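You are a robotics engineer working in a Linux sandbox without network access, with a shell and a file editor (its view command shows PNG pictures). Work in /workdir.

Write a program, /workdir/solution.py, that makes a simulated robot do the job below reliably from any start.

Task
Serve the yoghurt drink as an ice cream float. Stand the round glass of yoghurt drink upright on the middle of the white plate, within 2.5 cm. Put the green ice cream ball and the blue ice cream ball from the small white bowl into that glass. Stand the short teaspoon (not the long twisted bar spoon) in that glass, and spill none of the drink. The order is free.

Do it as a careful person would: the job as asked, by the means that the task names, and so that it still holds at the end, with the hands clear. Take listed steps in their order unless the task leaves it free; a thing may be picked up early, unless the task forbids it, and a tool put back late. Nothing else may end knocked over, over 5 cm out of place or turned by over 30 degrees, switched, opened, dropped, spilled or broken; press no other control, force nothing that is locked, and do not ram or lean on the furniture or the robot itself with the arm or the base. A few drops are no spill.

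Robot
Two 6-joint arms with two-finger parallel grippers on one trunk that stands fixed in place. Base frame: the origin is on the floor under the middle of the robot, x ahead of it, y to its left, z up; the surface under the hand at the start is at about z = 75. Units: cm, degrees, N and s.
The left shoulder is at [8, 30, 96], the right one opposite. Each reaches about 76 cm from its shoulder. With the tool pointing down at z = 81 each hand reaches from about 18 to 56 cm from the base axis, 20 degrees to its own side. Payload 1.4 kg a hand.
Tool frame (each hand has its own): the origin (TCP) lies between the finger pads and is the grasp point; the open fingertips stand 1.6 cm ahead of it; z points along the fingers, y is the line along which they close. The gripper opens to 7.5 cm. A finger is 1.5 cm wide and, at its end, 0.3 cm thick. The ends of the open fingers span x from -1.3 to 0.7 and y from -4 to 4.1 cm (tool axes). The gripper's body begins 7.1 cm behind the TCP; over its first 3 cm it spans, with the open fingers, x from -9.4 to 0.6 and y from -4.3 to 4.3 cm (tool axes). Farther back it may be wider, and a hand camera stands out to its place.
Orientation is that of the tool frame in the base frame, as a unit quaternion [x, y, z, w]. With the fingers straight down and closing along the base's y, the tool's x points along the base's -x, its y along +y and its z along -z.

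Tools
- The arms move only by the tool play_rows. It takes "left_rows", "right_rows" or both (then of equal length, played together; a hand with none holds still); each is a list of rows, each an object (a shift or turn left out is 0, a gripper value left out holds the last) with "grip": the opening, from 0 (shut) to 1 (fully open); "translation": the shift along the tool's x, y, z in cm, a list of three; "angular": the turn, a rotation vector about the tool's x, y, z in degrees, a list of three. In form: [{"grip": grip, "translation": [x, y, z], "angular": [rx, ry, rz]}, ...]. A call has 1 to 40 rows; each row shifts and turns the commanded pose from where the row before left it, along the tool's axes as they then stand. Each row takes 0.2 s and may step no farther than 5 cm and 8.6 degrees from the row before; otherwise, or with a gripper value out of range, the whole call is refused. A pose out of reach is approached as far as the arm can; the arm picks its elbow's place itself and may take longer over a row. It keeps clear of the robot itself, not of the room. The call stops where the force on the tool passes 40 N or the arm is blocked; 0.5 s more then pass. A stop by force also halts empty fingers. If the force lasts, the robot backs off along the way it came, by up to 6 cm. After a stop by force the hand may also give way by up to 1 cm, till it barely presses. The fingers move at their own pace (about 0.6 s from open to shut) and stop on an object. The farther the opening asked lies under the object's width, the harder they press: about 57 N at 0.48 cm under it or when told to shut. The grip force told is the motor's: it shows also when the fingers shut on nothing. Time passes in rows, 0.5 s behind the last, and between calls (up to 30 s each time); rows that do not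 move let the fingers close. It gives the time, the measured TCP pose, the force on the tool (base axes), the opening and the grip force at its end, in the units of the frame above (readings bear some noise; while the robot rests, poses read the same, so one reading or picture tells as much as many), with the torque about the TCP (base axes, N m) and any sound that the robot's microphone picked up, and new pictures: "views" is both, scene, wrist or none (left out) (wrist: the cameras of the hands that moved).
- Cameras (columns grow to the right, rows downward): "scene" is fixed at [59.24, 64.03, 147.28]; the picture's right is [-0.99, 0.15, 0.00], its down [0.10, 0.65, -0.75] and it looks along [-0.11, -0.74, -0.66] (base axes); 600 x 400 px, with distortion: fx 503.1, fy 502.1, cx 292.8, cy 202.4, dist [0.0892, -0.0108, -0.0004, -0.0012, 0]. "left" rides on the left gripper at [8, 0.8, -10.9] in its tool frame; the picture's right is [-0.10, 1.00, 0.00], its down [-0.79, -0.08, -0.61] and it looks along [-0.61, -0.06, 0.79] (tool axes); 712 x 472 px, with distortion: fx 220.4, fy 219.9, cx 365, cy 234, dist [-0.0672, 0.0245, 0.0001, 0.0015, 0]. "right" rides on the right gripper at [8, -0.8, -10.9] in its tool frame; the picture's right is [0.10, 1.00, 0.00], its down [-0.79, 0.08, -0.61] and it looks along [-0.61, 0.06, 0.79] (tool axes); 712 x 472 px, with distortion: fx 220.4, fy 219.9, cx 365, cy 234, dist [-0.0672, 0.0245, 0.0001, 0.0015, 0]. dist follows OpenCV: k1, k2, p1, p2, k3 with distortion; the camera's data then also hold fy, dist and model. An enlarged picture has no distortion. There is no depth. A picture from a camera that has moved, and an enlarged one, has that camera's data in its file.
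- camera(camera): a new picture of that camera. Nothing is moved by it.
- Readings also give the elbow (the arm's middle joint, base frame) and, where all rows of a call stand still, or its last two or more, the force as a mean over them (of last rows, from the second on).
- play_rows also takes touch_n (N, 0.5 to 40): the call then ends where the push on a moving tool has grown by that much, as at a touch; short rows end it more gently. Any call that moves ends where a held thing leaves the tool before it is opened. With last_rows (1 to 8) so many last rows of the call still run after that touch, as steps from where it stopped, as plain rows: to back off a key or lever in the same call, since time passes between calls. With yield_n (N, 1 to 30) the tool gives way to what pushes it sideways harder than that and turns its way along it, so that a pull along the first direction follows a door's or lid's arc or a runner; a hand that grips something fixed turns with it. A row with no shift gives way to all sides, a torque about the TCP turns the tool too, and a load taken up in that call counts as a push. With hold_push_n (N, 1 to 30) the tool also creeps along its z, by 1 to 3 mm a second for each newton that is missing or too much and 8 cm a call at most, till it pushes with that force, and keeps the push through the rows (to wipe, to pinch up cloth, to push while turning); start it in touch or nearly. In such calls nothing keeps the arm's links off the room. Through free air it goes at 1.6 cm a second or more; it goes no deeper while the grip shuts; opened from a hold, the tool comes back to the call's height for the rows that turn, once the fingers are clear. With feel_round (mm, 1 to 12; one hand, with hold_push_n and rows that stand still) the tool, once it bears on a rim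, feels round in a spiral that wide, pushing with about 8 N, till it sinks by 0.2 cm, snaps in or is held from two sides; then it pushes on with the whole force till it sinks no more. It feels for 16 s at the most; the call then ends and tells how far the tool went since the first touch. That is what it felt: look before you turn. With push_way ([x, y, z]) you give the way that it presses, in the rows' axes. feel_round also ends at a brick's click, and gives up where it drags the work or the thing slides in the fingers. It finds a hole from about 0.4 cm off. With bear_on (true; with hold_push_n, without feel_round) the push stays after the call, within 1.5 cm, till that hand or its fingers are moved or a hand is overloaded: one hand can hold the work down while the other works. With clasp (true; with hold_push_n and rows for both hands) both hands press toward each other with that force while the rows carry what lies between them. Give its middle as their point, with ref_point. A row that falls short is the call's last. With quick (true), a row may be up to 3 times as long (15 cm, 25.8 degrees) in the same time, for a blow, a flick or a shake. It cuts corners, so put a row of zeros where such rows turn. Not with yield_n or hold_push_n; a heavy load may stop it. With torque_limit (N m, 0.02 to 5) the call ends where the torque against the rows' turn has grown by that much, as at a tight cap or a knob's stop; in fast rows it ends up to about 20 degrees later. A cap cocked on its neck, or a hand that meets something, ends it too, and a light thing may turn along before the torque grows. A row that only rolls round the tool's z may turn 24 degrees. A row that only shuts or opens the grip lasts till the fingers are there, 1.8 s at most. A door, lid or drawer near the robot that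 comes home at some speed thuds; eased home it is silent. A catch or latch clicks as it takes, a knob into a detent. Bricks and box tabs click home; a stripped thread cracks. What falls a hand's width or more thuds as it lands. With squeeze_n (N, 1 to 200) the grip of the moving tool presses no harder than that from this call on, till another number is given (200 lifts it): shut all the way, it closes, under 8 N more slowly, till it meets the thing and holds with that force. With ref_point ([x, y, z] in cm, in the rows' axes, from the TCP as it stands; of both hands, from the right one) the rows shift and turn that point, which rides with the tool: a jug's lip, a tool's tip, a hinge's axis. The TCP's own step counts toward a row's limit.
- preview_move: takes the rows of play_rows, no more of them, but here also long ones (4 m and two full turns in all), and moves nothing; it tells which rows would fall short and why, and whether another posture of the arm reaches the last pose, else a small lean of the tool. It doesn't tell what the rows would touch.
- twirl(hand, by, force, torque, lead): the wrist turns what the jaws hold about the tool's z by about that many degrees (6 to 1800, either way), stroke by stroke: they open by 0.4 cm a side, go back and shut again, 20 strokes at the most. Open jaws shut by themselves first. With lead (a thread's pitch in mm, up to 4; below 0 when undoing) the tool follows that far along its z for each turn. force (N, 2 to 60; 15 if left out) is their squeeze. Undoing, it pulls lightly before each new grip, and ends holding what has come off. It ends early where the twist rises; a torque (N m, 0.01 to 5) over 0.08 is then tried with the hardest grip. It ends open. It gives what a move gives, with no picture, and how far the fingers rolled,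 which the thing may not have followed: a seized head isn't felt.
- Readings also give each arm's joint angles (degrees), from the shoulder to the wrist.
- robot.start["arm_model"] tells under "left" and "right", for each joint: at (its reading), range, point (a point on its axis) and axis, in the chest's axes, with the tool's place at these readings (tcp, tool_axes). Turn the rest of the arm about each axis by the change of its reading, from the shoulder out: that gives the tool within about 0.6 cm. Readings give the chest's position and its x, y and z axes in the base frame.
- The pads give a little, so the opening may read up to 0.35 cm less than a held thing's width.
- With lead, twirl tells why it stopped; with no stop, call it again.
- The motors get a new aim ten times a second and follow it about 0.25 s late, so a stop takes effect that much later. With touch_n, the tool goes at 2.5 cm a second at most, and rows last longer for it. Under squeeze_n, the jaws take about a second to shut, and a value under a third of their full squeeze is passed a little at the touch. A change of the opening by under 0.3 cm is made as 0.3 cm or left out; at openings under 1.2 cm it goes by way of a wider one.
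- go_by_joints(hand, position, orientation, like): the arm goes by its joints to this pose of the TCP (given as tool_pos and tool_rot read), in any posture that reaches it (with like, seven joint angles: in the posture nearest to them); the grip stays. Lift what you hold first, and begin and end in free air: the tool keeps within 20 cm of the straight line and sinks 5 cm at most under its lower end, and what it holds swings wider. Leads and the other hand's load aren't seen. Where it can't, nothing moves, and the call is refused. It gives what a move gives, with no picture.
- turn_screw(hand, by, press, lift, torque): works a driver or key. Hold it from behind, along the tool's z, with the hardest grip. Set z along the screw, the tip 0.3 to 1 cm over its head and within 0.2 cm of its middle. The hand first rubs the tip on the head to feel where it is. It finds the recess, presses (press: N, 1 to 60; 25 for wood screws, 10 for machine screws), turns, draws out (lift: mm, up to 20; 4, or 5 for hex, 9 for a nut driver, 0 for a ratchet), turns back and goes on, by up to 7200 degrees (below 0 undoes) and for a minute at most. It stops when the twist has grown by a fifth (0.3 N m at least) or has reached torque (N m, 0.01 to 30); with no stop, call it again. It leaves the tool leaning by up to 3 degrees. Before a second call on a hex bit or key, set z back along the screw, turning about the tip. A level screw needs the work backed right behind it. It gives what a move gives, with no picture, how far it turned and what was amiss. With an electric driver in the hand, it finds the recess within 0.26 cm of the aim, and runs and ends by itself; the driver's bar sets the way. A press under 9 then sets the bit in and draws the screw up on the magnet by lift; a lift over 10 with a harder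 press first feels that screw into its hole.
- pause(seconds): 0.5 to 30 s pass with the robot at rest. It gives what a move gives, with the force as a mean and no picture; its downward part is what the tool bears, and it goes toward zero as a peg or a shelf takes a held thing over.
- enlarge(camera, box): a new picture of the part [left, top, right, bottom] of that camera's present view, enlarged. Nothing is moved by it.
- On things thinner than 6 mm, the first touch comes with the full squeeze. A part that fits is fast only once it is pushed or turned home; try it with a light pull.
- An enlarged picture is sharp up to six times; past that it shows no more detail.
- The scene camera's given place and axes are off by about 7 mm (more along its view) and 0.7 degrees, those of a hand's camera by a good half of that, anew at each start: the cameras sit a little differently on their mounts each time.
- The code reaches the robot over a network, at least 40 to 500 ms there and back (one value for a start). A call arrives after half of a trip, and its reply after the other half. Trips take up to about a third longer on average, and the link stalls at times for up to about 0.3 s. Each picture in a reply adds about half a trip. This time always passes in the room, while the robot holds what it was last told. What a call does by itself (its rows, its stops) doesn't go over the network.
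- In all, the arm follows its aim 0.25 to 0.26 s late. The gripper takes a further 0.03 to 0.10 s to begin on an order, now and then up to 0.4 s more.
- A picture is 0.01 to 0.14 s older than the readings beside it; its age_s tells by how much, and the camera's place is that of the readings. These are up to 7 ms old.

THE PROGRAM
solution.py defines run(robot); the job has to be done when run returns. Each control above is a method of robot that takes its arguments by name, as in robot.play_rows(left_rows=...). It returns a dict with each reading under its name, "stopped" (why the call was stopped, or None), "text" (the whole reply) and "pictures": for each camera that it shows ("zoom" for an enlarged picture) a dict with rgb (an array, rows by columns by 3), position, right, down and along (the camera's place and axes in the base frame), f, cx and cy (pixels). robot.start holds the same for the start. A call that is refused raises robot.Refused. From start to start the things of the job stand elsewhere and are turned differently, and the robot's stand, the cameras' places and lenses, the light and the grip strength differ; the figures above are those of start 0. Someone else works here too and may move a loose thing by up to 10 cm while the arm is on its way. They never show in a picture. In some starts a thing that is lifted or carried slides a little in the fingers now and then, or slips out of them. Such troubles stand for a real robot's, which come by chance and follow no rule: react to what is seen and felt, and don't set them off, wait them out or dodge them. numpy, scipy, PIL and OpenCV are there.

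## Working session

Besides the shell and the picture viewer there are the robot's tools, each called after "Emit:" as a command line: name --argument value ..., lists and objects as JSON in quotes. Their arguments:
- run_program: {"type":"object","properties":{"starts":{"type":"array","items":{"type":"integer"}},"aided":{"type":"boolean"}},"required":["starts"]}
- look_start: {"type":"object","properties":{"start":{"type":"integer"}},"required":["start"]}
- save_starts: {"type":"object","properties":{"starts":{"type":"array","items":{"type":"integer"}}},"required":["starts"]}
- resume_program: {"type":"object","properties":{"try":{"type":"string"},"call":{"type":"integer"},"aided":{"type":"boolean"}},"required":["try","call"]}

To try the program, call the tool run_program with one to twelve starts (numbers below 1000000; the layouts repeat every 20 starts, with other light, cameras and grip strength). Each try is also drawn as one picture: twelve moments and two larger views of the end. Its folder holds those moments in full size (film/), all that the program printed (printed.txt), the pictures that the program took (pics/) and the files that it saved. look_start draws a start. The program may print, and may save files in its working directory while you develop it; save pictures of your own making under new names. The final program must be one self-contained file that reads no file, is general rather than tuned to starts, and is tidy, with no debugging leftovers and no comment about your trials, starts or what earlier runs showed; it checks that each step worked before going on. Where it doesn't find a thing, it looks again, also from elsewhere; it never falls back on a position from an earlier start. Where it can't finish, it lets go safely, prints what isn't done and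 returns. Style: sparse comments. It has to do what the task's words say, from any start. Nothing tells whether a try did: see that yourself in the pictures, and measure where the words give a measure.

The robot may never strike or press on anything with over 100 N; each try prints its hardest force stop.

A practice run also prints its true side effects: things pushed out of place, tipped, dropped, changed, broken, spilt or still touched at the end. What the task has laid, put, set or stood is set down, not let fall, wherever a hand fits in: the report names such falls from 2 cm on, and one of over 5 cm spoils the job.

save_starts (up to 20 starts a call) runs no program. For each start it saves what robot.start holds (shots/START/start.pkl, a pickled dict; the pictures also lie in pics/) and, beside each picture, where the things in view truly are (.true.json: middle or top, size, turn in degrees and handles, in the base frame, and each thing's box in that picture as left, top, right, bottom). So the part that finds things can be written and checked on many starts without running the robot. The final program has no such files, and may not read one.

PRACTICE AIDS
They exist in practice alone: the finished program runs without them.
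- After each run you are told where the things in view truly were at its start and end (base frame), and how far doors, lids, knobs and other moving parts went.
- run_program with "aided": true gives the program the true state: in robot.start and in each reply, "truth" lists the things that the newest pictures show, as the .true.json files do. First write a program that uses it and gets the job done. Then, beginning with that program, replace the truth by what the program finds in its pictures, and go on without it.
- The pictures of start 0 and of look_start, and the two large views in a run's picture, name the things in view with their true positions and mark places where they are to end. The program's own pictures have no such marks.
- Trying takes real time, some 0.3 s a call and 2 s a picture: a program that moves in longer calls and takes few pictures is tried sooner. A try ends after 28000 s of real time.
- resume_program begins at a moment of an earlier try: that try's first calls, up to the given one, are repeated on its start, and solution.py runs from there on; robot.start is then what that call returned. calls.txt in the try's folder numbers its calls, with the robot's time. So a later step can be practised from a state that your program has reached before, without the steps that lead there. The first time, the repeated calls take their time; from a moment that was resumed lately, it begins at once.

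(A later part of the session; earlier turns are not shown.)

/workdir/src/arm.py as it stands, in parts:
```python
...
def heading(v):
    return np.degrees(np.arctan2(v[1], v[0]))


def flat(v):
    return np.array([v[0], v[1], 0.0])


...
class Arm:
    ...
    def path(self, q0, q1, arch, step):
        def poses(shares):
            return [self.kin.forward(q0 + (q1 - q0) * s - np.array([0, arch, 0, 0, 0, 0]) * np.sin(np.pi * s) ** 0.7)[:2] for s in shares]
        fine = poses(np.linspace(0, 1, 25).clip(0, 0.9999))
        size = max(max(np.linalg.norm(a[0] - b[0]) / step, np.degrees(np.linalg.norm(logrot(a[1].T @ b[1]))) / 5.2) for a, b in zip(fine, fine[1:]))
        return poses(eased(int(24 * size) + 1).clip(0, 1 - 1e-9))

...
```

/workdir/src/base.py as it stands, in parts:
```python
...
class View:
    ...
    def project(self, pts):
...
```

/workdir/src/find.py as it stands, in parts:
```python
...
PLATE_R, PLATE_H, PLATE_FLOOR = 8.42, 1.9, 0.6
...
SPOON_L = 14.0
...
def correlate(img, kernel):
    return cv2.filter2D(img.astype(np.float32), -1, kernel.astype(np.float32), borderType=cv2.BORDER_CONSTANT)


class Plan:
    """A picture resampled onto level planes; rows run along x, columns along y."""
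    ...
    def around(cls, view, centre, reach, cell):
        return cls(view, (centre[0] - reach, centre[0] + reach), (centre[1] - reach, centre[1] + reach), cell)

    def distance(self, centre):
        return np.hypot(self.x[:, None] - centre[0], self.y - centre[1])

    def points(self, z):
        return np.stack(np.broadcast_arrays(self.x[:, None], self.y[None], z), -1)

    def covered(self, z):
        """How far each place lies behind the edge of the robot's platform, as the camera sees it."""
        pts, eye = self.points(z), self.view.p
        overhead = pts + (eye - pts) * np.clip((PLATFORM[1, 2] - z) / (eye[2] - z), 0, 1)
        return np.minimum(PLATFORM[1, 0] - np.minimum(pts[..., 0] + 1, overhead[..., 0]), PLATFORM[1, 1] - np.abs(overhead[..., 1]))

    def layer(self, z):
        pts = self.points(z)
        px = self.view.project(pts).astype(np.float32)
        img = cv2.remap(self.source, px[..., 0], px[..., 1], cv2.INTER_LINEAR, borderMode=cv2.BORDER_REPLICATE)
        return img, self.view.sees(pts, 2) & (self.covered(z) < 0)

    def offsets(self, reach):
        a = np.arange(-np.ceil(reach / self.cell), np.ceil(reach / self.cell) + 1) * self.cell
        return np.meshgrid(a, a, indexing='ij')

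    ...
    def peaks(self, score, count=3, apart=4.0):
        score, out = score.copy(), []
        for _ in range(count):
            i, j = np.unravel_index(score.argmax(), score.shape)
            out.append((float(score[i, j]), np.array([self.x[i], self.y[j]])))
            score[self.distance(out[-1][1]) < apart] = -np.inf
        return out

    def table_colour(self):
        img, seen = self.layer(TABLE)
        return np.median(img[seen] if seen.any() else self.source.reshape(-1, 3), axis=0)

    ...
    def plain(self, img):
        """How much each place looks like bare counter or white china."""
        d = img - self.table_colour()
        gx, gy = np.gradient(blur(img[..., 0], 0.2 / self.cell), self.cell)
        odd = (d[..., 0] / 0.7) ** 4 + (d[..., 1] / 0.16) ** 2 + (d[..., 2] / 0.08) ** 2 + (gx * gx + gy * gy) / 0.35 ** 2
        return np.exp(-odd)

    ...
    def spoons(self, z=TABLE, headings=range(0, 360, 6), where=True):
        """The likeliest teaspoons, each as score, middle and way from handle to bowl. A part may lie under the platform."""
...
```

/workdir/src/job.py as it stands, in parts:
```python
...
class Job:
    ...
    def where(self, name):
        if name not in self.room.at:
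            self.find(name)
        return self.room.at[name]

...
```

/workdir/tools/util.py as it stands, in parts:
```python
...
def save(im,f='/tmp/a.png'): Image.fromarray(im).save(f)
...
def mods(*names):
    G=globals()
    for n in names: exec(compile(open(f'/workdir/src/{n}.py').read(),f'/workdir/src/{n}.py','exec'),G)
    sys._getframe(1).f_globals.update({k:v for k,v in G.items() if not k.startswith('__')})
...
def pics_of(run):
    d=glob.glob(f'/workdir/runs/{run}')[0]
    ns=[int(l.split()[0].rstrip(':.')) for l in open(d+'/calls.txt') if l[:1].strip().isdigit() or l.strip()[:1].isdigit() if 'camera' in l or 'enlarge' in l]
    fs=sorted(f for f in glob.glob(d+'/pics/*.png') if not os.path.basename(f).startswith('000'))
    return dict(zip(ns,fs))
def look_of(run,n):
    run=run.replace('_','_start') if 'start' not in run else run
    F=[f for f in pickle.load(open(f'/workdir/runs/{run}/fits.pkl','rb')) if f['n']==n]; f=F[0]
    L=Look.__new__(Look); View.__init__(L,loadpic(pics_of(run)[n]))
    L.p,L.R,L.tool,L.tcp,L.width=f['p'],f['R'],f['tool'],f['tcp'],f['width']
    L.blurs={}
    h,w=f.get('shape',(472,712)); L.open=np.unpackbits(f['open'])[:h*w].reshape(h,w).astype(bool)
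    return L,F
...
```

```bash
cd /workdir; cat tools/show.py; cat tools/lg.sh; W=170 tools/lg.sh 043_start120 170 260 | head -60; python3 tools/show.py 2 1 043_120:187,190,196
```

```text
# show.py cols scale run:n,n,n ...   (draws fit outlines)
import sys; sys.path.insert(0,'/workdir/tools')
from util import *
cols,sc=int(sys.argv[1]),float(sys.argv[2]); ims=[]
for a in sys.argv[3:]:
    run,ns=a.split(':'); run=run.replace('_','_start'); P=pics_of(run)
    try: F=pickle.load(open(f'/workdir/runs/{run}/fits.pkl','rb'))
    except Exception: F=[]
    for n in ns.split(','):
        raw=n.endswith('r'); n=int(n.rstrip('r'))
        im=np.array(Image.open(P[n]).convert('RGB')); im=cv2.resize(im,None,fx=sc,fy=sc,interpolation=cv2.INTER_AREA if sc<1 else cv2.INTER_CUBIC)
        for f in F:
            if f['n']==n and not raw: dots(im,f['px'][::2 if len(f['px'])>40 else 1],(255,0,0) if f['score']>0.45 else (0,0,255),s=sc,r=1)
        c=np.zeros((int(472*sc),int(712*sc),3),np.uint8); h,w=min(im.shape[0],c.shape[0]),min(im.shape[1],c.shape[1]); c[:h,:w]=im[:h,:w]
        cv2.putText(c,f'{run[:3]}/{run[9:]} #{n}',(4,14),0,0.45,(255,255,0),1); ims.append(c)
while len(ims)%cols: ims.append(ims[0]*0)
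save(np.vstack([np.hstack(ims[i:i+cols]) for i in range(0,len(ims),cols)]))
#!/bin/bash
# lg.sh run from to [all]
f=runs/$1/moves.txt
awk -v a=$2 -v b=$3 -v all=$4 '{n=-1; if ($1==".") n=$2; else {n=$1; gsub(/\[/,"",n)}; n=n+0; if (n>=a && n<=b && (all=="all" || $1!=".")) print}' $f | sed -e 's/; the commanded pose is now the measured one.*//' -e 's/  */ /g' | cut -c1-${W:-190}
[172 273s] fit spoon [30.09 27.43 75. ] 84 score 0.91 d=[0.19 0.83 0.3 ] -1 tcp [29.59 23.09 86.86]
[172 273s] spoon plan left (-3.9, 25, 1, 0) False True
[174 276s] fit spoon [30.54 27.88 75. ] 85 score 0.68 d=[0.64 1.28 0.3 ] 0 tcp [29.42 23.34 80.25]
[180 283s] spoon touch [ 0.09 -0.02 0.26]
[185 298s] trouble the left arm halted: stopped in row 20 (left hand): the held thing left the tool
[187 300s] fit glass [34.07 3.24 76.04] tilt [0.2 0.9] score 0.67 d=[-0.13 0.24 0.44] tcp [30.42 5.36 93.5 ]
[187 300s] afloat [0.94, 0.69] ['blue', 'glass', 'green', 'spoon']
[188 300s] handle 0.03
[188 300s] fit plate [34.83 2.96 75.24] tilt [ 0.1 -0.8] score 0.69 d=[0.23 0.16 0.24] tcp [30.42 5.36 93.5 ]
[188 300s] off the middle [-0.77 0.28 0.8 ]
[190 305s] fit glass [34.18 3.09 75.66] tilt [-1.3 2.5] score 0.62 d=[-0.02 0.09 0.06] tcp [31.71 2.89 93.66]
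[190 305s] afloat [0.96, 0.78] ['blue', 'glass', 'green', 'spoon']
[191 305s] handle 0.06
[191 305s] fit plate [34.56 2.79 74.7 ] tilt [-0.3 -0.5] score 0.78 d=[-0.04 -0.01 -0.3 ] tcp [31.71 2.89 93.66]
[191 305s] off the middle [-0.38 0.31 0.96]
[193 311s] fit glass [34.39 3.37 75.28] tilt [1.4 1. ] score 0.71 d=[ 0.19 0.37 -0.32] tcp [27.01 12.68 93.54]
[193 311s] afloat [0.78, 0.49] ['blue', 'glass', 'green', 'spoon']
[194 311s] handle 0.0
[194 311s] fit plate [35.11 2.84 74.64] tilt [-1.1 -0.8] score 0.72 d=[ 0.51 0.04 -0.36] tcp [27.01 12.68 93.54]
[194 311s] off the middle [-0.72 0.54 0.64]
[196 315s] fit spoon [40.3 6.39 75. ] 144 score 0.25 d=[ 1.7 -0.71 -0.7 ] -1 tcp [27.72 13.45 93.45]
[196 315s] fit spoon [31.93 9.64 75. ] 36 score 0.21 d=[-6.67 2.54 -0.7 ] -109 tcp [27.72 13.45 93.45]
[196 315s] fit spoon [28.8 3.02 75. ] 102 score 0.13 d=[-9.8 -4.08 -0.7 ] -43 tcp [27.72 13.45 93.45]
[199 324s] guess spoon False 0.41 [ 15.4 -45.8] d=[-23.2 -52.9]
[201 333s] guess spoon False 0.46 [15.4 -6.4] d=[-23.2 -13.5]
[201 333s] guess spoon False 0.45 [15.4 23.6] d=[-23.2 16.5]
[202 333s] guess spoon True 0.35 [ 62. -39.4] d=[ 23.4 -46.5]
[202 333s] guess spoon True 0.26 [ 63.4 -49.6] d=[ 24.8 -56.7]
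[204 348s] guess spoon False 0.41 [ 15.4 -45.4] d=[-23.2 -52.5]
[207 363s] guess spoon False 0.42 [ 15.4 -45.6] d=[-23.2 -52.7]
[208 363s] guess spoon True 0.38 [17. 20.2] d=[-21.6 13.1]
[208 363s] guess spoon True 0.38 [16.8 12. ] d=[-21.8 4.9]
[211 384s] guess spoon False 0.39 [15.4 32.6] d=[-23.2 25.5]
[212 384s] guess spoon True 0.31 [ 29.8 -24.4] d=[ -8.8 -31.5]
[214 399s] guess spoon False 0.39 [ 37.4 -28. ] d=[ -1.2 -35.1]
[215 399s] guess spoon True 0.33 [15.2 54.4] d=[-23.4 47.3]
[215 399s] guess spoon True 0.33 [ 36. -22.4] d=[ -2.6 -29.5]
[217 414s] guess spoon False 0.37 [15.4 32.2] d=[-23.2 25.1]
[218 414s] guess spoon True 0.33 [17. 41.2] d=[-21.6 34.1]
[218 414s] guess spoon True 0.33 [17. 51.] d=[-21.6 43.9]
[220 430s] fit spoon [ 15.46 -18.82 75. ] -90 score 0.32 d=[-23.14 -25.92 -0.7 ] 125 tcp [ 18.36 -11.81 103.24]
[220 430s] fit spoon [15.46 -7.94 75. ] -90 score 0.31 d=[-23.14 -15.04 -0.7 ] 125 tcp [ 18.36 -11.81 103.24]
[220 430s] fit spoon [15.46 -1.94 75. ] -90 score 0.31 d=[-23.14 -9.04 -0.7 ] 125 tcp [ 18.36 -11.81 103.24]
[222 437s] fit spoon [15.46 12.68 75. ] -90 score 0.31 d=[-23.14 5.58 -0.7 ] 125 tcp [ 18.29 12.53 101.98]
[222 437s] fit spoon [15.46 34.56 75. ] 90 score 0.31 d=[-23.14 27.46 -0.7 ] -55 tcp [ 18.29 12.53 101.98]
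[227 457s] fit spoon [ 15.21 -45.64 75. ] -102 score 0.46 d=[-23.39 -52.74 -0.7 ] 113 tcp [ 22.32 -23.55 101.25]
[227 457s] fit spoon [ 15.46 -37.39 75. ] -84 score 0.41 d=[-23.14 -44.49 -0.7 ] 131 tcp [ 22.32 -23.55 101.25]
[227 457s] fit spoon [ 10.84 -57.64 75. ] 90 score 0.4 d=[-27.76 -64.74 -0.7 ] -55 tcp [ 22.32 -23.55 101.25]
[227 457s] trouble the teaspoon was not found
[229 465s] fit glass [34.14 3.52 75.95] tilt [0.2 1.2] score 0.71 d=[-0.06 0.52 0.35] tcp [30.69 6.56 93.23]
[229 465s] afloat [0.79, 0.63] ['blue', 'glass', 'green', 'spoon']
[230 465s] handle 0.02
[230 465s] fit plate [34.85 2.96 74.92] tilt [-0.9 -0.6] score 0.75 d=[ 0.25 0.16 -0.08] tcp [30.69 6.56 93.23]
[230 465s] off the middle [-0.71 0.56 1.03]
[232 469s] fit glass [34.29 3.07 75.83] tilt [-0.6 2.2] score 0.73 d=[0.09 0.07 0.23] tcp [23.99 5. 93.39]
[232 469s] afloat [0.99, 0.63] ['blue', 'glass', 'green', 'spoon']
[233 469s] handle 0.0
[233 469s] fit plate [35.05 2.79 75.01] tilt [-0.3 -0.7] score 0.73 d=[ 0.45 -0.01 0.01] tcp [23.99 5. 93.39]
[233 469s] off the middle [-0.76 0.28 0.83]
[235 475s] fit glass [34.41 3.28 75.77] tilt [ 0. -0.2] score 0.7 d=[0.21 0.28 0.17] tcp [32.44 10.8 93.36]
```

View /tmp/a.png

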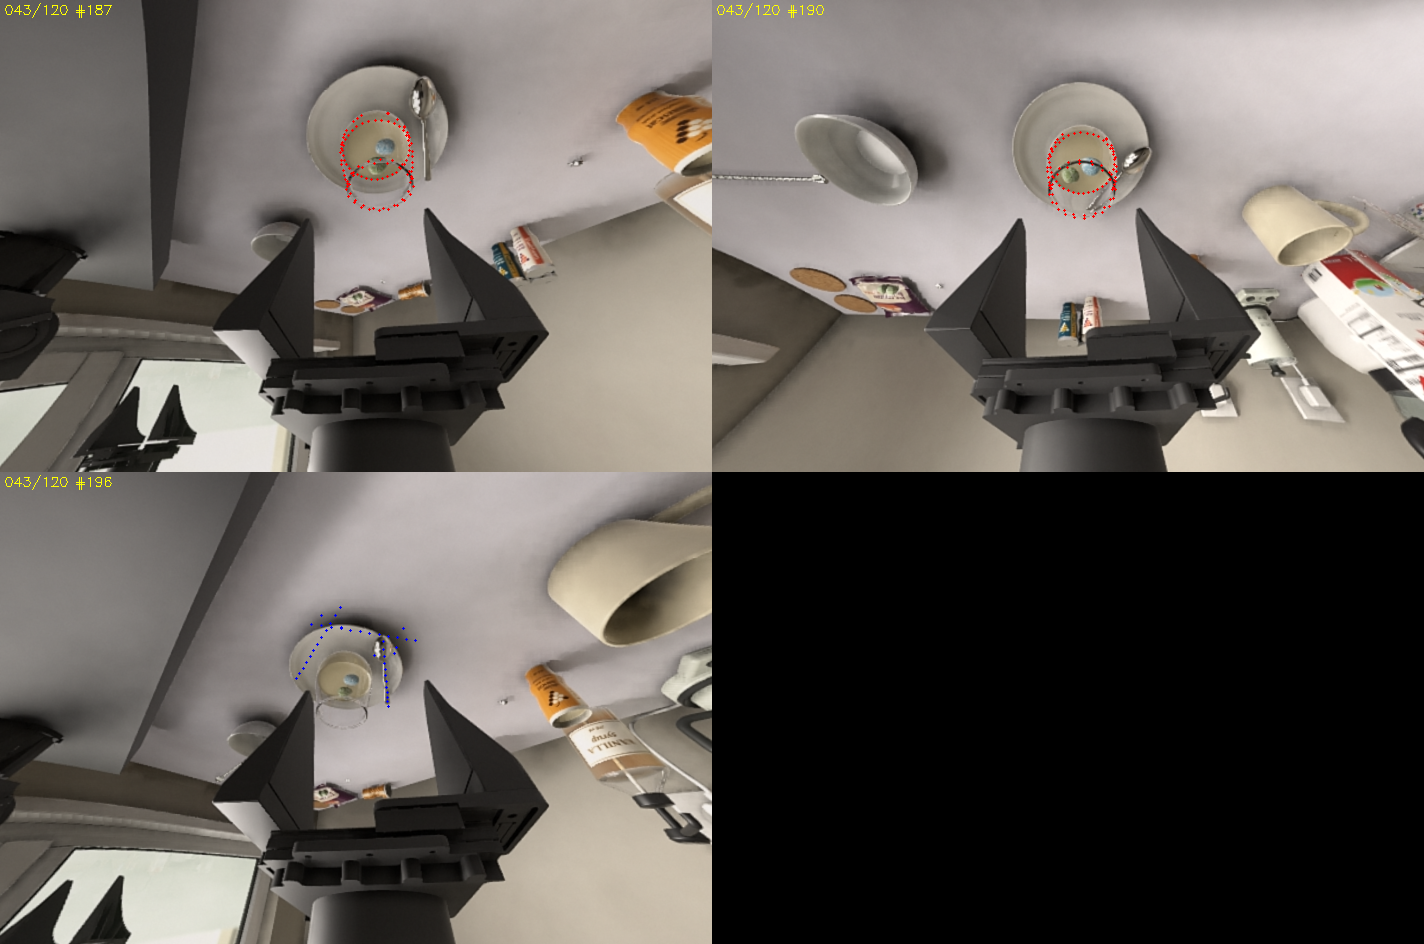

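```bash
cd /workdir; W=210 tools/lg.sh 043_start120 172 187 all; echo; W=200 tools/lg.sh 043_start121 150 185 | head -40; echo; W=200 tools/lg.sh 043_start128 105 135 | head -30; python3 tools/show.py 2 1 043_121:172 043_128:$(python3 - <<'E'
import sys; sys.path.insert(0,'/workdir/tools')
from util import *
P=pics_of('043_start128'); print(','.join(str(n) for n in [n for n in P if 118<n<135][:3]))
E
)
```

```text
[172 273s] fit spoon [30.09 27.43 75. ] 84 score 0.91 d=[0.19 0.83 0.3 ] -1 tcp [29.59 23.09 86.86]
[172 273s] spoon plan left (-3.9, 25, 1, 0) False True
 . 173 l n=7 p=[29.44 23.34 80.28] lag=[-0.02 -0.3 0.23] [-0.6 -0.3 0.4] F=[-0.8, 0.0, 2.1] w=3.21 0.0 
[174 276s] fit spoon [30.54 27.88 75. ] 85 score 0.68 d=[0.64 1.28 0.3 ] 0 tcp [29.42 23.34 80.25]
 . 175 l n=3 p=[30. 24.05 78.06] lag=[-0.21 -0.12 0.09] [-0.2 0.1 0.2] F=[-0.9, 0.0, 1.4] w=3.21 0.1 
 . 176 l n=2 p=[30.04 24.01 77.67] lag=[-0.28 -0.05 0.1 ] [-0.1 0.3 0.3] F=[-2.3, 0.5, 2.0] w=3.21 0.0 
 . 177 l n=2 p=[30.1 23.93 77.34] lag=[-0.3 -0.05 0.17] [-0.1 0.3 0.3] F=[-2.2, 0.9, 1.6] w=3.21 0.1 
 . 178 l n=2 p=[30.22 23.88 77.04] lag=[-0.24 -0.06 0.27] [0. 0.4 0.2] F=[-3.6, 2.9, 4.4] w=3.21 0.7 
 . 179 l n=2 p=[30.22 23.85 77.03] lag=[-0.22 -0.08 0.66] [0. 0.4 0.2] F=[-3.1, 1.2, 4.8] w=3.21 0.5 
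 . 180 l n=2 p=[30.28 23.85 76.96] lag=[-0.16 -0.08 0.99] [ 0.4 0.2 -0.1] F=[-2.2, -0.6, 7.2] w=3.19 0.0 
[180 283s] spoon touch [ 0.09 -0.02 0.26]
 . 181 l n=6 p=[30.33 23.87 76.96] lag=[-0.11 -0.06 0.99] [ 0.5 0.2 -0.3] F=[-2.1, -1.1, 7.4] w=0.71 7.3 
 . 182 l n=6 p=[30.33 23.87 76.96] lag=[-0.11 -0.06 0.99] [ 0.5 0.2 -0.3] F=[-2.7, -2.0, 6.7] w=0.71 7.9 
 . 183 l n=13 p=[30.22 24. 87.68] lag=[-0.22 0.07 -0.33] [ 0.4 0.4 -0. ] F=[-1.1, 0.0, -2.9] w=0.73 7.6 
 . 184 l n=29 p=[30.68 11.27 97.57] lag=[ 1.37 4.94 -0.69] [17.9 -3.6 -4.6] F=[-0.5, 0.4, 0.4] w=0.0 12.0 stopped in row 20 (left hand): the held thing left the tool
[185 298s] trouble the left arm halted: stopped in row 20 (left hand): the held thing left the tool
 . 186 l n=6 p=[30.43 5.41 93.5 ] lag=[-0.07 0.29 -0. ] [ 0. -0.6 -0.1] F=[-2.6, 4.5, -1.7] w=7.46 0.0 
[187 300s] fit glass [34.07 3.24 76.04] tilt [0.2 0.9] score 0.67 d=[-0.13 0.24 0.44] tcp [30.42 5.36 93.5 ]
[187 300s] afloat [0.94, 0.69] ['blue', 'glass', 'green', 'spoon']

[150 274s] fit glass [39.25 -7.82 75.56] tilt [ 1.2 -0.2] score 0.68 d=[-0.05 -0.72 -0.04] tcp [ 35.3 -10.4 91.43]
[150 274s] afloat [0.74, 0.72] ['blue', 'glass', 'green']
[150 274s] fit plate [39.49 -8.01 74.51] tilt [-0. -0.6] score 0.75 d=[ 0.19 -0.61 -0.49] tcp [ 35.3 -10.4 91.43]
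[150 274s] off the middle [-0.24 0.19 1.05]
[153 282s] guess spoon False 0.61 [42.2 8.8] d=[ 1.3 -0.9]
[156 294s] fit spoon [40.69 11.14 75. ] -72 score 0.64 d=[-0.21 1.44 0. ] 2 tcp [38.36 10.01 91.78]
[160 305s] fit spoon [40.69 10.76 75. ] -75 score 0.64 d=[-0.21 1.06 0. ] 0 tcp [40.5 12.81 86.89]
[160 305s] spoon plan left (-1, 0, -1, 0) True (array([36.69, 10.76, 75. ]), array([ 0.97, -0.25, 0. ]))
[162 310s] fit spoon [27.89 -2.04 75. ] -83 score 0.0 d=[-19.71 -13.34 0.3 ] -4 tcp [40.22 12.4 80.07]
[162 310s] fit spoon [27.89 3.96 75. ] -83 score 0.0 d=[-19.71 -7.34 0.3 ] -4 tcp [40.22 12.4 80.07]
[162 310s] fit spoon [27.89 9.96 75. ] -83 score 0.0 d=[-19.71 -1.34 0.3 ] -4 tcp [40.22 12.4 80.07]
[162 310s] trouble the teaspoon is not where it was
[165 316s] fit spoon [47.19 12.76 75. ] -72 score 0.75 d=[-0.41 1.46 0.3 ] 6 tcp [37.54 12.5 91.19]
[172 349s] fit spoon [47.94 12.89 75. ] -55 score 0.05 d=[0.34 1.59 0.3 ] 24 tcp [45.89 13.74 86.67]
[172 349s] fit spoon [30.69 -3.74 75. ] -92 score 0.0 d=[-16.91 -15.04 0.3 ] -14 tcp [45.89 13.74 86.67]
[172 349s] fit spoon [30.69 2.26 75. ] -92 score 0.0 d=[-16.91 -9.04 0.3 ] -14 tcp [45.89 13.74 86.67]
[172 349s] trouble the teaspoon is not where it was
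[178 368s] fit spoon [47.19 12.64 75. ] -72 score 0.74 d=[-0.41 1.34 0.3 ] 6 tcp [43.64 14.41 91.9 ]
[185 400s] fit spoon [48.06 12.64 75. ] -52 score 0.05 d=[0.46 1.34 0.3 ] 26 tcp [46.06 13.6 86.72]
[185 400s] fit spoon [30.69 -3.86 75. ] -92 score 0.0 d=[-16.91 -15.16 0.3 ] -14 tcp [46.06 13.6 86.72]
[185 400s] fit spoon [30.69 2.14 75. ] -92 score 0.0 d=[-16.91 -9.16 0.3 ] -14 tcp [46.06 13.6 86.72]
[185 400s] trouble the teaspoon is not where it was

[107 188s] fit glass [ 30.44 -16.69 75.89] tilt [-1.1 -0.5] score 0.63 d=[-0.26 -0.39 0.29] tcp [ 26.38 -18.6 92.13]
[107 188s] afloat [0.77, 0.78] ['blue', 'glass', 'green']
[107 188s] fit plate [ 31.03 -16.57 74.96] tilt [ 0.2 -0.4] score 0.78 d=[-0.07 -0.27 -0.04] tcp [ 26.38 -18.6 92.13]
[107 188s] off the middle [-0.59 -0.12 0.93]
[110 196s] guess spoon False 0.81 [30.6 13.4] d=[ 1.2 -2.2]
[113 208s] fit spoon [29.19 16.01 75. ] -84 score 0.79 d=[-0.21 0.41 0. ] 1 tcp [27.15 16.25 91.68]
[117 221s] fit spoon [29.57 15.76 75. ] -84 score 0.82 d=[0.17 0.16 0. ] 1 tcp [28.78 20. 86.66]
[117 221s] spoon plan left (-3.9, 25, 1, 0) False True
[119 224s] fit spoon [16.77 2.96 75. ] -92 score 0.0 d=[-20.43 -18.24 0.4 ] -10 tcp [29.34 19.93 80.33]
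[119 224s] fit spoon [16.77 8.96 75. ] -89 score 0.0 d=[-20.43 -12.24 0.4 ] -7 tcp [29.34 19.93 80.33]
[119 224s] fit spoon [16.77 14.96 75. ] -92 score 0.0 d=[-20.43 -6.24 0.4 ] -10 tcp [29.34 19.93 80.33]
[119 224s] trouble the teaspoon is not where it was
[122 234s] fit spoon [36.69 21.51 75. ] -78 score 0.76 d=[-0.51 0.31 0.4 ] 4 tcp [26.17 17.65 91.31]
[124 240s] trouble the teaspoon is out of reach
[126 242s] fit spoon [37.07 21.39 75. ] -78 score 0.77 d=[-0.13 0.19 0.4 ] 4 tcp [33.59 22.42 91.49]
[128 248s] trouble the teaspoon is out of reach
[130 251s] fit spoon [36.94 21.51 75. ] -78 score 0.75 d=[-0.26 0.31 0.4 ] 4 tcp [33.77 22.29 91.53]
[132 257s] trouble the teaspoon is out of reach
[134 259s] fit spoon [37.07 21.26 75. ] -78 score 0.75 d=[-0.13 0.06 0.4 ] 4 tcp [33.81 22.25 91.68]
```

View /tmp/a.png

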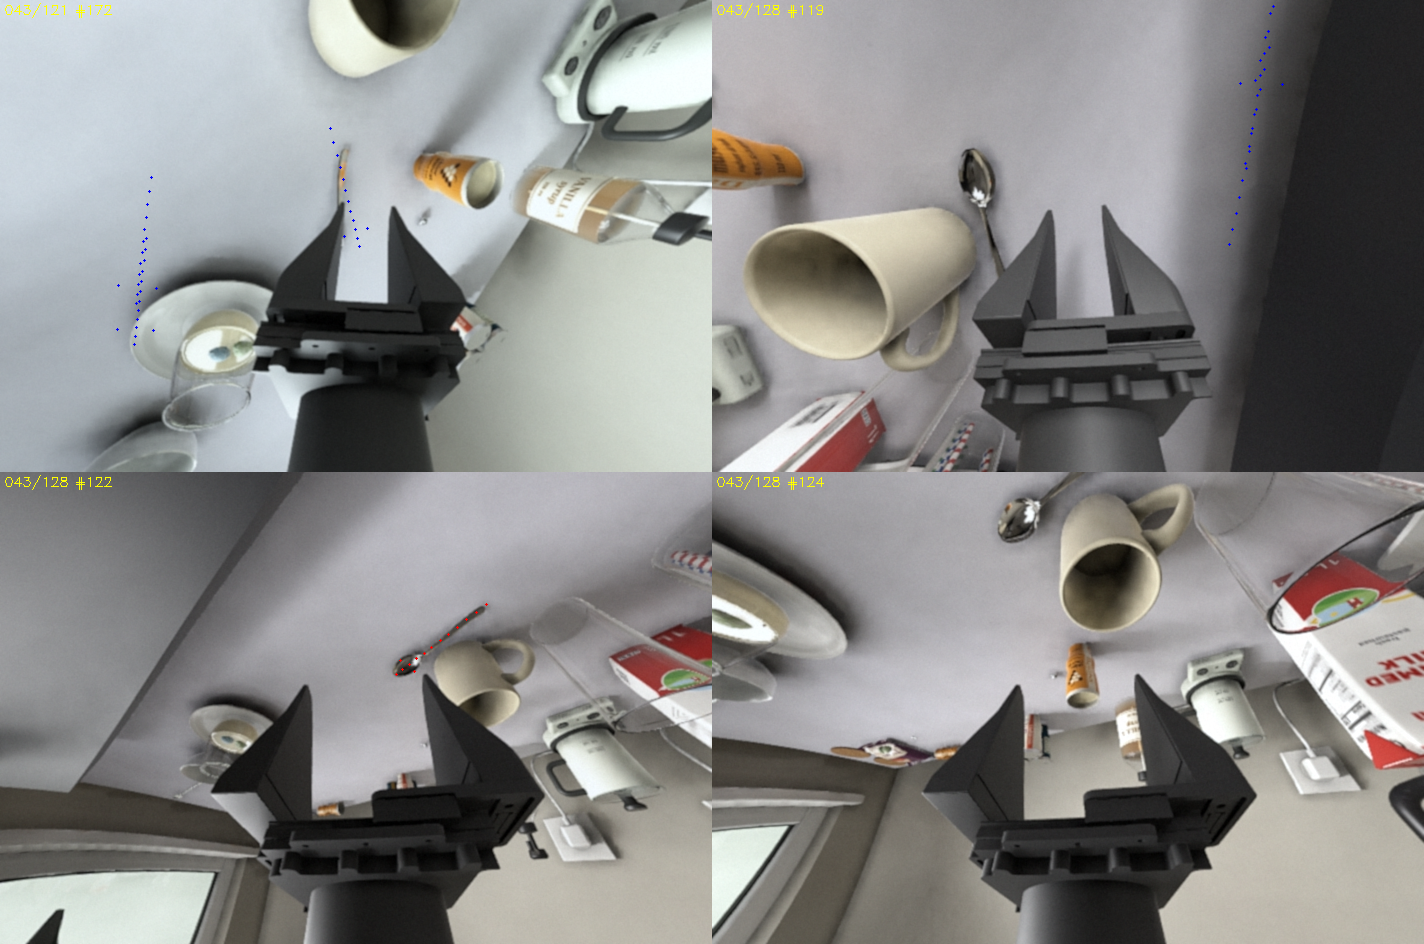

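```bash
cd /workdir; cat > /tmp/p1.py <<'E'
import sys; sys.path.insert(0,'/workdir/tools')
from util import *
mods('base','find','fit','see','arm','room')
ims=[]
for n in (187,190,193,196):
    L,F=look_of('043_120',n)
    c=np.array([37,6,76.5])
    plan=Plan.around(L,c,14,0.1)
    z=76.3
    img,seen=plan.layer(z+0.7)
    level=(img[...,0]*40).astype(np.uint8)
    ground=cv2.medianBlur(level,2*int(3.5/plan.cell)+1)/40
    tint=np.linalg.norm(img[...,1:]-plan.table_colour()[1:],axis=-1)
    mark=np.tanh((np.hypot(img[...,0]-ground,tint)/0.2)**2)*seen
    px=L.project(plan.points(z+0.7)).astype(np.float32)
    rgb=cv2.remap(L.rgb,px[...,0],px[...,1],cv2.INTER_CUBIC)
    g=lambda a: np.repeat((a.clip(0,1)*255).astype(np.uint8)[...,None],3,2)
    ims.append(np.vstack([rgb,g(mark),g(plan.plain(img))]))
    for zz in (75,76,76.5,77):
        print(n,zz,[(round(s,2),cc,round(heading(w))) for s,cc,w in plan.spoons(zz)][:2])
save(np.hstack(ims))
print(F[0]['truth']['spoon'])
E
python3 /tmp/p1.py
```

```text
187 75 [(0.24, array([40.6,  5.9, 75. ]), 150), (0.2, array([34.7,  9.9, 75. ]), 12)]
187 76 [(0.22, array([39.8,  6.3, 76. ]), 150), (0.16, array([28.8,  4.1, 76. ]), 96)]
187 76.5 [(0.21, array([39.5,  6.4, 76.5]), 150), (0.17, array([29.7, 10.1, 76.5]), 42)]
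187 77 [(0.22, array([39.4,  6.4, 77. ]), 150), (0.21, array([29.2,  9.9, 77. ]), 42)]
190 75 [(0.21, array([38.5, 12.1, 75. ]), 156), (0.16, array([34.7,  6.4, 75. ]), -102)]
190 76 [(0.16, array([34.4,  6.6, 76. ]), -108), (0.14, array([33.2, -3.2, 76. ]), -12)]
190 76.5 [(0.16, array([34.1,  6.4, 76.5]), -108), (0.14, array([33.1, -3.1, 76.5]), -12)]
190 77 [(0.19, array([38.7,  7.4, 77. ]), 144), (0.14, array([32.9, -3. , 77. ]), -12)]
193 75 [(0.32, array([40.8,  6. , 75. ]), 144), (0.21, array([32. ,  8.9, 75. ]), 42)]
193 76 [(0.28, array([38.6,  8.9, 76. ]), 132), (0.24, array([30.7, 11.4, 76. ]), 30)]
193 76.5 [(0.32, array([39.3,  8.7, 76.5]), 126), (0.3, array([30.5, 11.5, 76.5]), 30)]
193 77 [(0.35, array([38.9,  9. , 77. ]), 126), (0.29, array([31.5, 12.1, 77. ]), 18)]
196 75 [(0.25, array([40.5,  6.3, 75. ]), 144), (0.21, array([32.1,  9.5, 75. ]), 36)]
196 76 [(0.24, array([38.2,  9. , 76. ]), 132), (0.2, array([30.5, 11.2, 76. ]), 36)]
196 76.5 [(0.26, array([29.9, 11.1, 76.5]), 36), (0.25, array([38. ,  9.1, 76.5]), 132)]
196 77 [(0.31, array([29.7, 11.1, 77. ]), 36), (0.26, array([37.7,  9.3, 77. ]), 132)]
{'name': 'teaspoon', 'centre': [38.6, 7.1, 77.0], 'size': [14.0, 2.9, 1.4], 'yaw': 145.0, 'tilt': 176, 'foot_top_z': [75.7, 78.2], 'handles': [[40.2, 6.0, 76.9]]}
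```

View /tmp/a.png

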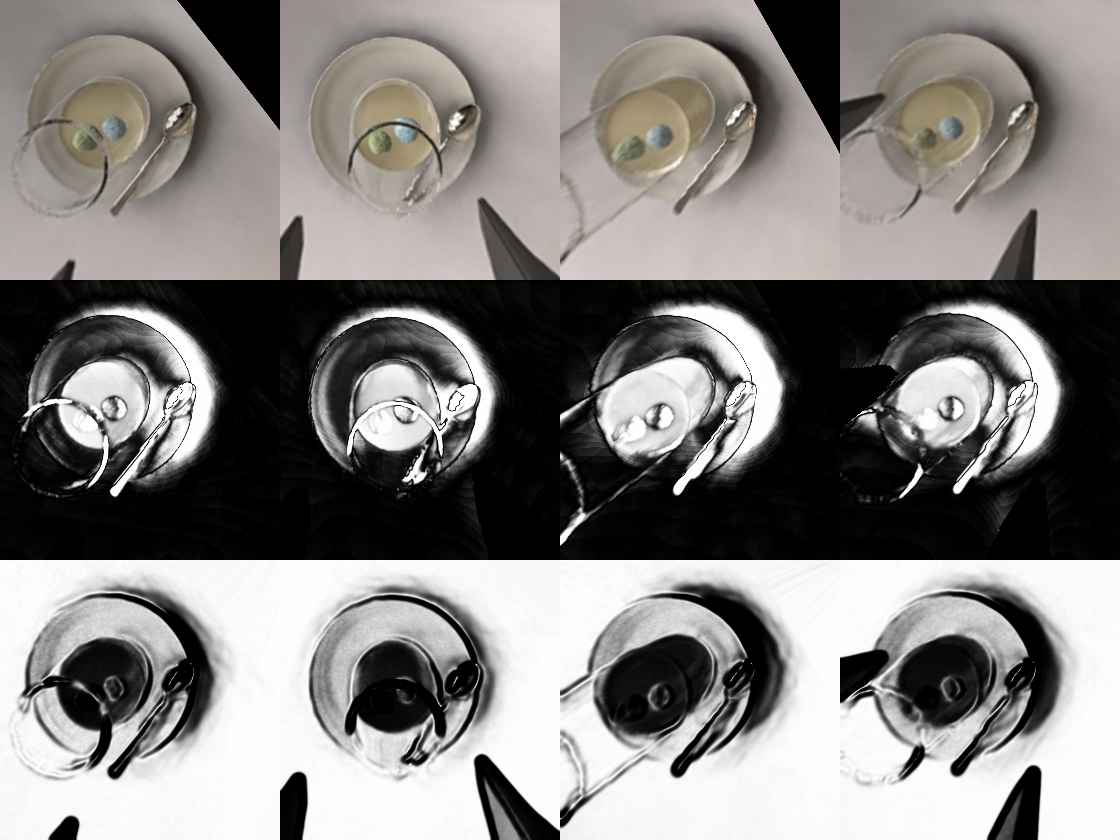

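```bash
cd /workdir; cat > /tmp/p2.py <<'E'
import sys; sys.path.insert(0,'/workdir/tools')
from util import *
mods('base','find','fit','see','arm','room')
ims=[]
def med(img,r,cell):
    k=2*int(r/cell)+1
    q=np.dstack([img[...,0]*40,img[...,1]*80+128,img[...,2]*80+128]).round().clip(0,255).astype(np.uint8)
    m=cv2.medianBlur(q,k).astype(np.float32)
    return np.dstack([m[...,0]/40,(m[...,1]-128)/80,(m[...,2]-128)/80])
for n in (187,190,193,196):
    L,F=look_of('043_120',n)
    c=np.array([37,6,76.5])
    plan=Plan.around(L,c,14,0.1)
    z=76.3
    img,seen=plan.layer(z+0.7)
    g=lambda a: np.repeat((a.clip(0,1)*255).astype(np.uint8)[...,None],3,2)
    rows=[]
    for r in (0.8,1.3,2.0):
        d=np.linalg.norm(img-med(img,r,plan.cell),axis=-1)
        rows.append(g(np.tanh((d/0.15)**2)*seen))
    ims.append(np.vstack(rows))
save(np.hstack(ims))
E
python3 /tmp/p2.py
```

```text
(no output)
```

View /tmp/a.png

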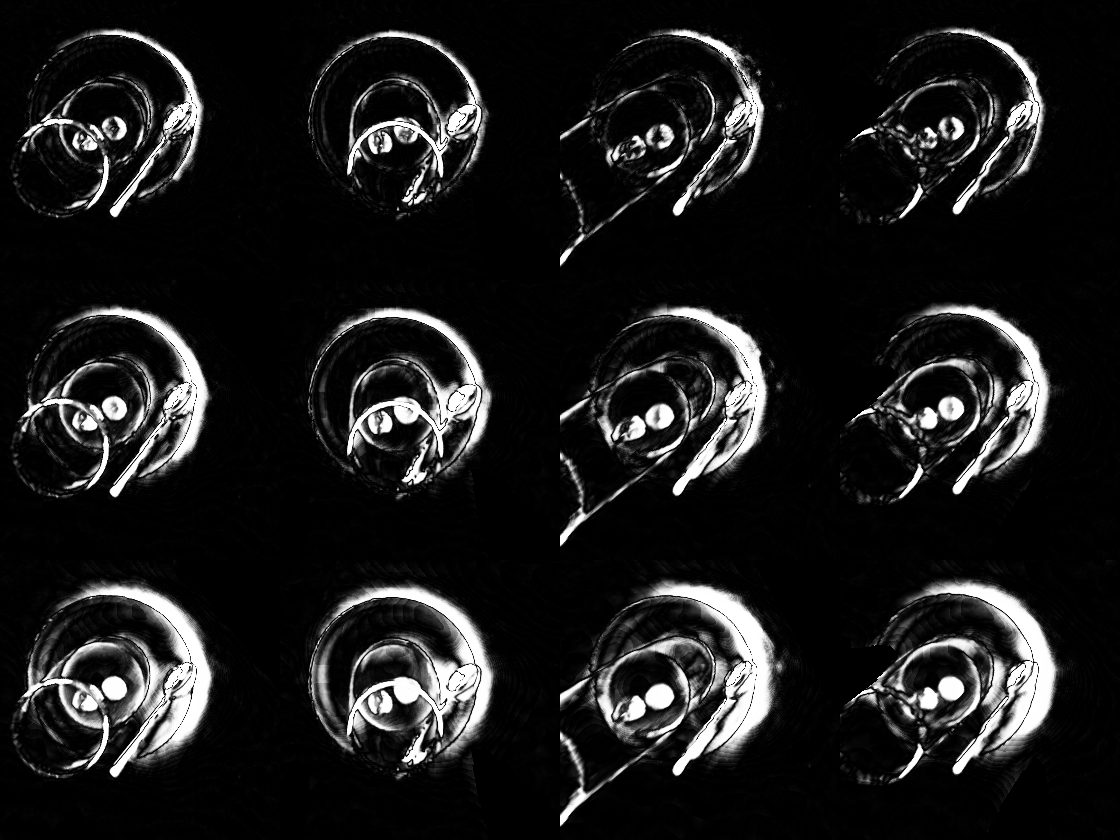

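```bash
cd /workdir; cat tools/ed.py; cat > /tmp/p3.py <<'E'
import sys; sys.path.insert(0,'/workdir/tools')
from util import *
mods('base','find','fit','see','arm','room')
def med(img,r,cell):
    k=2*int(r/cell)+1
    scale,offset=np.array([40,80,80]),np.array([0,128,128])
    return (cv2.medianBlur((img*scale+offset).round().clip(0,255).astype(np.uint8),k)-offset)/scale
def spoons(self, z, r=0.8, th=0.15, rim=None, close=0, headings=range(0,360,6), where=True, useplain=1):
        (img, seen), depth = self.layer(z + 0.7), self.covered(z + 0.7)
        d=np.linalg.norm(img-med(img,r,self.cell),axis=-1)
        mark=(np.tanh((d/th)**2)*seen).astype(np.float32)
        if rim is not None:
            mark*=np.where(np.abs(self.distance(rim) - PLATE_R-0.3) < 0.8, 0.5, 1)
        under, clear = depth > -0.5, seen & (depth < -2)
        metal, plain = np.where(under, 0.55, mark), (1-mark) * clear
        filled=cv2.morphologyEx(mark,cv2.MORPH_CLOSE,cv2.getStructuringElement(cv2.MORPH_ELLIPSE,(close,close))) if close else mark
        dx, dy = self.offsets(SPOON_L / 2 + 3)
        best, heading = np.full(seen.shape, -1.0), np.zeros(seen.shape)
        def mean(img, part):
            return correlate(img, part / part.sum())
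        for h in np.radians(headings):
            u, v = dx * np.cos(h) + dy * np.sin(h), dy * np.cos(h) - dx * np.sin(h)
            oval, off, handle = np.hypot((u - 4.8) / 2.15, v / 1.45), np.abs(v), (u > -6.6) & (u < 1.8)
            neck, grip = mean(metal, handle & (u > -2) & (off < 0.22)), mean(metal, handle & (u < -2) & (off < 0.3))
            flank = np.maximum(*(mean(mark, handle & (side * v > 0.8) & (side * v < 1.6)) for side in (1, -1)))
            beyond = np.maximum(*(mean(mark, (side * u > 7.7) & (side * u < 10) & (off < 0.4)) for side in (1, -1)))
            cup = mean(filled, oval < 0.9) - mean(mark, (oval > 1.3) & (oval < 1.8))
            around = (np.abs(u) < 9.5) & (off < 3.5) & (oval > 1.5) & ((off > 1.3) | (u < -8))
            score = cup.clip(0) ** 0.4 * ((neck - flank).clip(0) * (grip - flank).clip(0) * (grip - 0.7 * beyond).clip(0)) ** 0.2
            score *= np.minimum((mean(plain, around) + 0.05) / (0.75 * mean(clear, around) + 0.07), 1)
            heading[score > best], best = h, np.maximum(best, score)
        for score, xy in self.peaks(best * where, 3, 6.0):
            h = heading.flat[self.distance(xy).argmin()]
            yield score, np.r_[xy, z], np.array([np.cos(h), np.sin(h), 0])
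if __name__=='__main__':
  for n in (187,190,193,196,229,232,235):
    L,F=look_of('043_120',n)
    plan=Plan.around(L,np.array([35,3,76.5]),18,0.125)
    for kw in (dict(),dict(th=0.1),dict(r=1.1),dict(r=0.6,th=0.1),dict(close=9)):
        print(n,kw,[(round(s,2),cc[:2],round(heading(w))) for s,cc,w in spoons(plan,76.3,where=plan.distance([34.5,3])<12,**kw)][:2])
E
python3 /tmp/p3.py
```

```text
def sub(path, pairs):
    s=open(path).read()
    for a,b in pairs:
        assert s.count(a)==1,(a,s.count(a))
        s=s.replace(a,b)
    open(path,'w').write(s)
187 {} [(0.66, array([38.25,  7.62]), 144), (0.22, array([27.38,  6.5 ]), 66)]
187 {'th': 0.1} [(0.69, array([38.38,  7.62]), 144), (0.25, array([29.62,  9.12]), 36)]
187 {'r': 1.1} [(0.66, array([38.25,  7.75]), 144), (0.28, array([28.62,  8.25]), 48)]
187 {'r': 0.6, 'th': 0.1} [(0.64, array([38.38,  7.5 ]), 144), (0.18, array([41.75,  2.25]), 120)]
187 {'close': 9} [(0.75, array([38.62,  7.38]), 144), (0.25, array([31.25, 10.12]), 18)]
190 {} [(0.44, array([38.38,  7.88]), 144), (0.17, array([32.5 ,  6.38]), 54)]
190 {'th': 0.1} [(0.48, array([38.12,  8.  ]), 144), (0.23, array([30.75,  5.  ]), -144)]
190 {'r': 1.1} [(0.47, array([38.38,  7.88]), 144), (0.22, array([29.25,  9.12]), 42)]
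190 {'r': 0.6, 'th': 0.1} [(0.45, array([38.25,  7.88]), 144), (0.2, array([32.38,  6.62]), 60)]
190 {'close': 9} [(0.54, array([37.5 ,  8.38]), -30), (0.18, array([31.12, 10.25]), 24)]
193 {} [(0.65, array([38.12,  7.75]), 144), (0.28, array([30.  ,  9.38]), 30)]
193 {'th': 0.1} [(0.69, array([38.  ,  7.88]), 144), (0.35, array([35.88, -6.88]), 126)]
193 {'r': 1.1} [(0.64, array([38.  ,  7.88]), 144), (0.32, array([32.  , 10.38]), -162)]
193 {'r': 0.6, 'th': 0.1} [(0.62, array([38.25,  7.62]), 144), (0.26, array([36.62, -8.  ]), 126)]
193 {'close': 9} [(0.73, array([38.38,  7.62]), 144), (0.31, array([30.38,  9.62]), 24)]
196 {} [(0.63, array([38.25,  7.75]), 144), (0.27, array([40.62,  0.38]), 156)]
196 {'th': 0.1} [(0.69, array([38.12,  7.88]), 144), (0.31, array([40.5 ,  0.38]), 156)]
196 {'r': 1.1} [(0.66, array([38.12,  7.88]), 144), (0.32, array([40.62,  0.38]), 156)]
196 {'r': 0.6, 'th': 0.1} [(0.63, array([38.12,  7.75]), 144), (0.23, array([40.62,  0.38]), 156)]
196 {'close': 9} [(0.72, array([38.25,  7.75]), 144), (0.35, array([40.62,  0.38]), 156)]
229 {} [(0.63, array([38.5 ,  7.75]), 144), (0.22, array([40.38,  2.  ]), 162)]
229 {'th': 0.1} [(0.69, array([38.5 ,  7.75]), 144), (0.25, array([40.25,  2.  ]), 162)]
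229 {'r': 1.1} [(0.65, array([38.12,  8.  ]), 144), (0.29, array([29.25,  9.12]), 42)]
229 {'r': 0.6, 'th': 0.1} [(0.63, array([38.38,  7.75]), 144), (0.21, array([40.38,  2.  ]), 162)]
229 {'close': 9} [(0.71, array([38.5 ,  7.75]), 144), (0.27, array([40.38,  2.  ]), 162)]
232 {} [(0.41, array([38.88,  7.62]), 144), (0.31, array([44.75,  6.  ]), -12)]
232 {'th': 0.1} [(0.5, array([38.88,  7.62]), 144), (0.36, array([45.12,  5.88]), -12)]
232 {'r': 1.1} [(0.42, array([38.5 ,  7.88]), 144), (0.34, array([44.75,  6.  ]), -12)]
232 {'r': 0.6, 'th': 0.1} [(0.43, array([38.62,  7.75]), 144), (0.28, array([44.75,  6.  ]), -12)]
232 {'close': 9} [(0.48, array([39.25,  7.25]), 144), (0.38, array([46.12,  5.75]), 174)]
235 {} [(0.7, array([38.25,  7.75]), 144), (0.3, array([32.5 ,  5.62]), 66)]
235 {'th': 0.1} [(0.7, array([38.25,  7.75]), 144), (0.32, array([31.38, -3.75]), 96)]
235 {'r': 1.1} [(0.66, array([38.12,  7.88]), 144), (0.31, array([31.62, -1.25]), 90)]
235 {'r': 0.6, 'th': 0.1} [(0.69, array([38.25,  7.75]), 144), (0.34, array([32.62,  5.62]), 66)]
235 {'close': 9} [(0.78, array([38.25,  7.75]), 144), (0.34, array([32.5 ,  5.62]), 66)]
```

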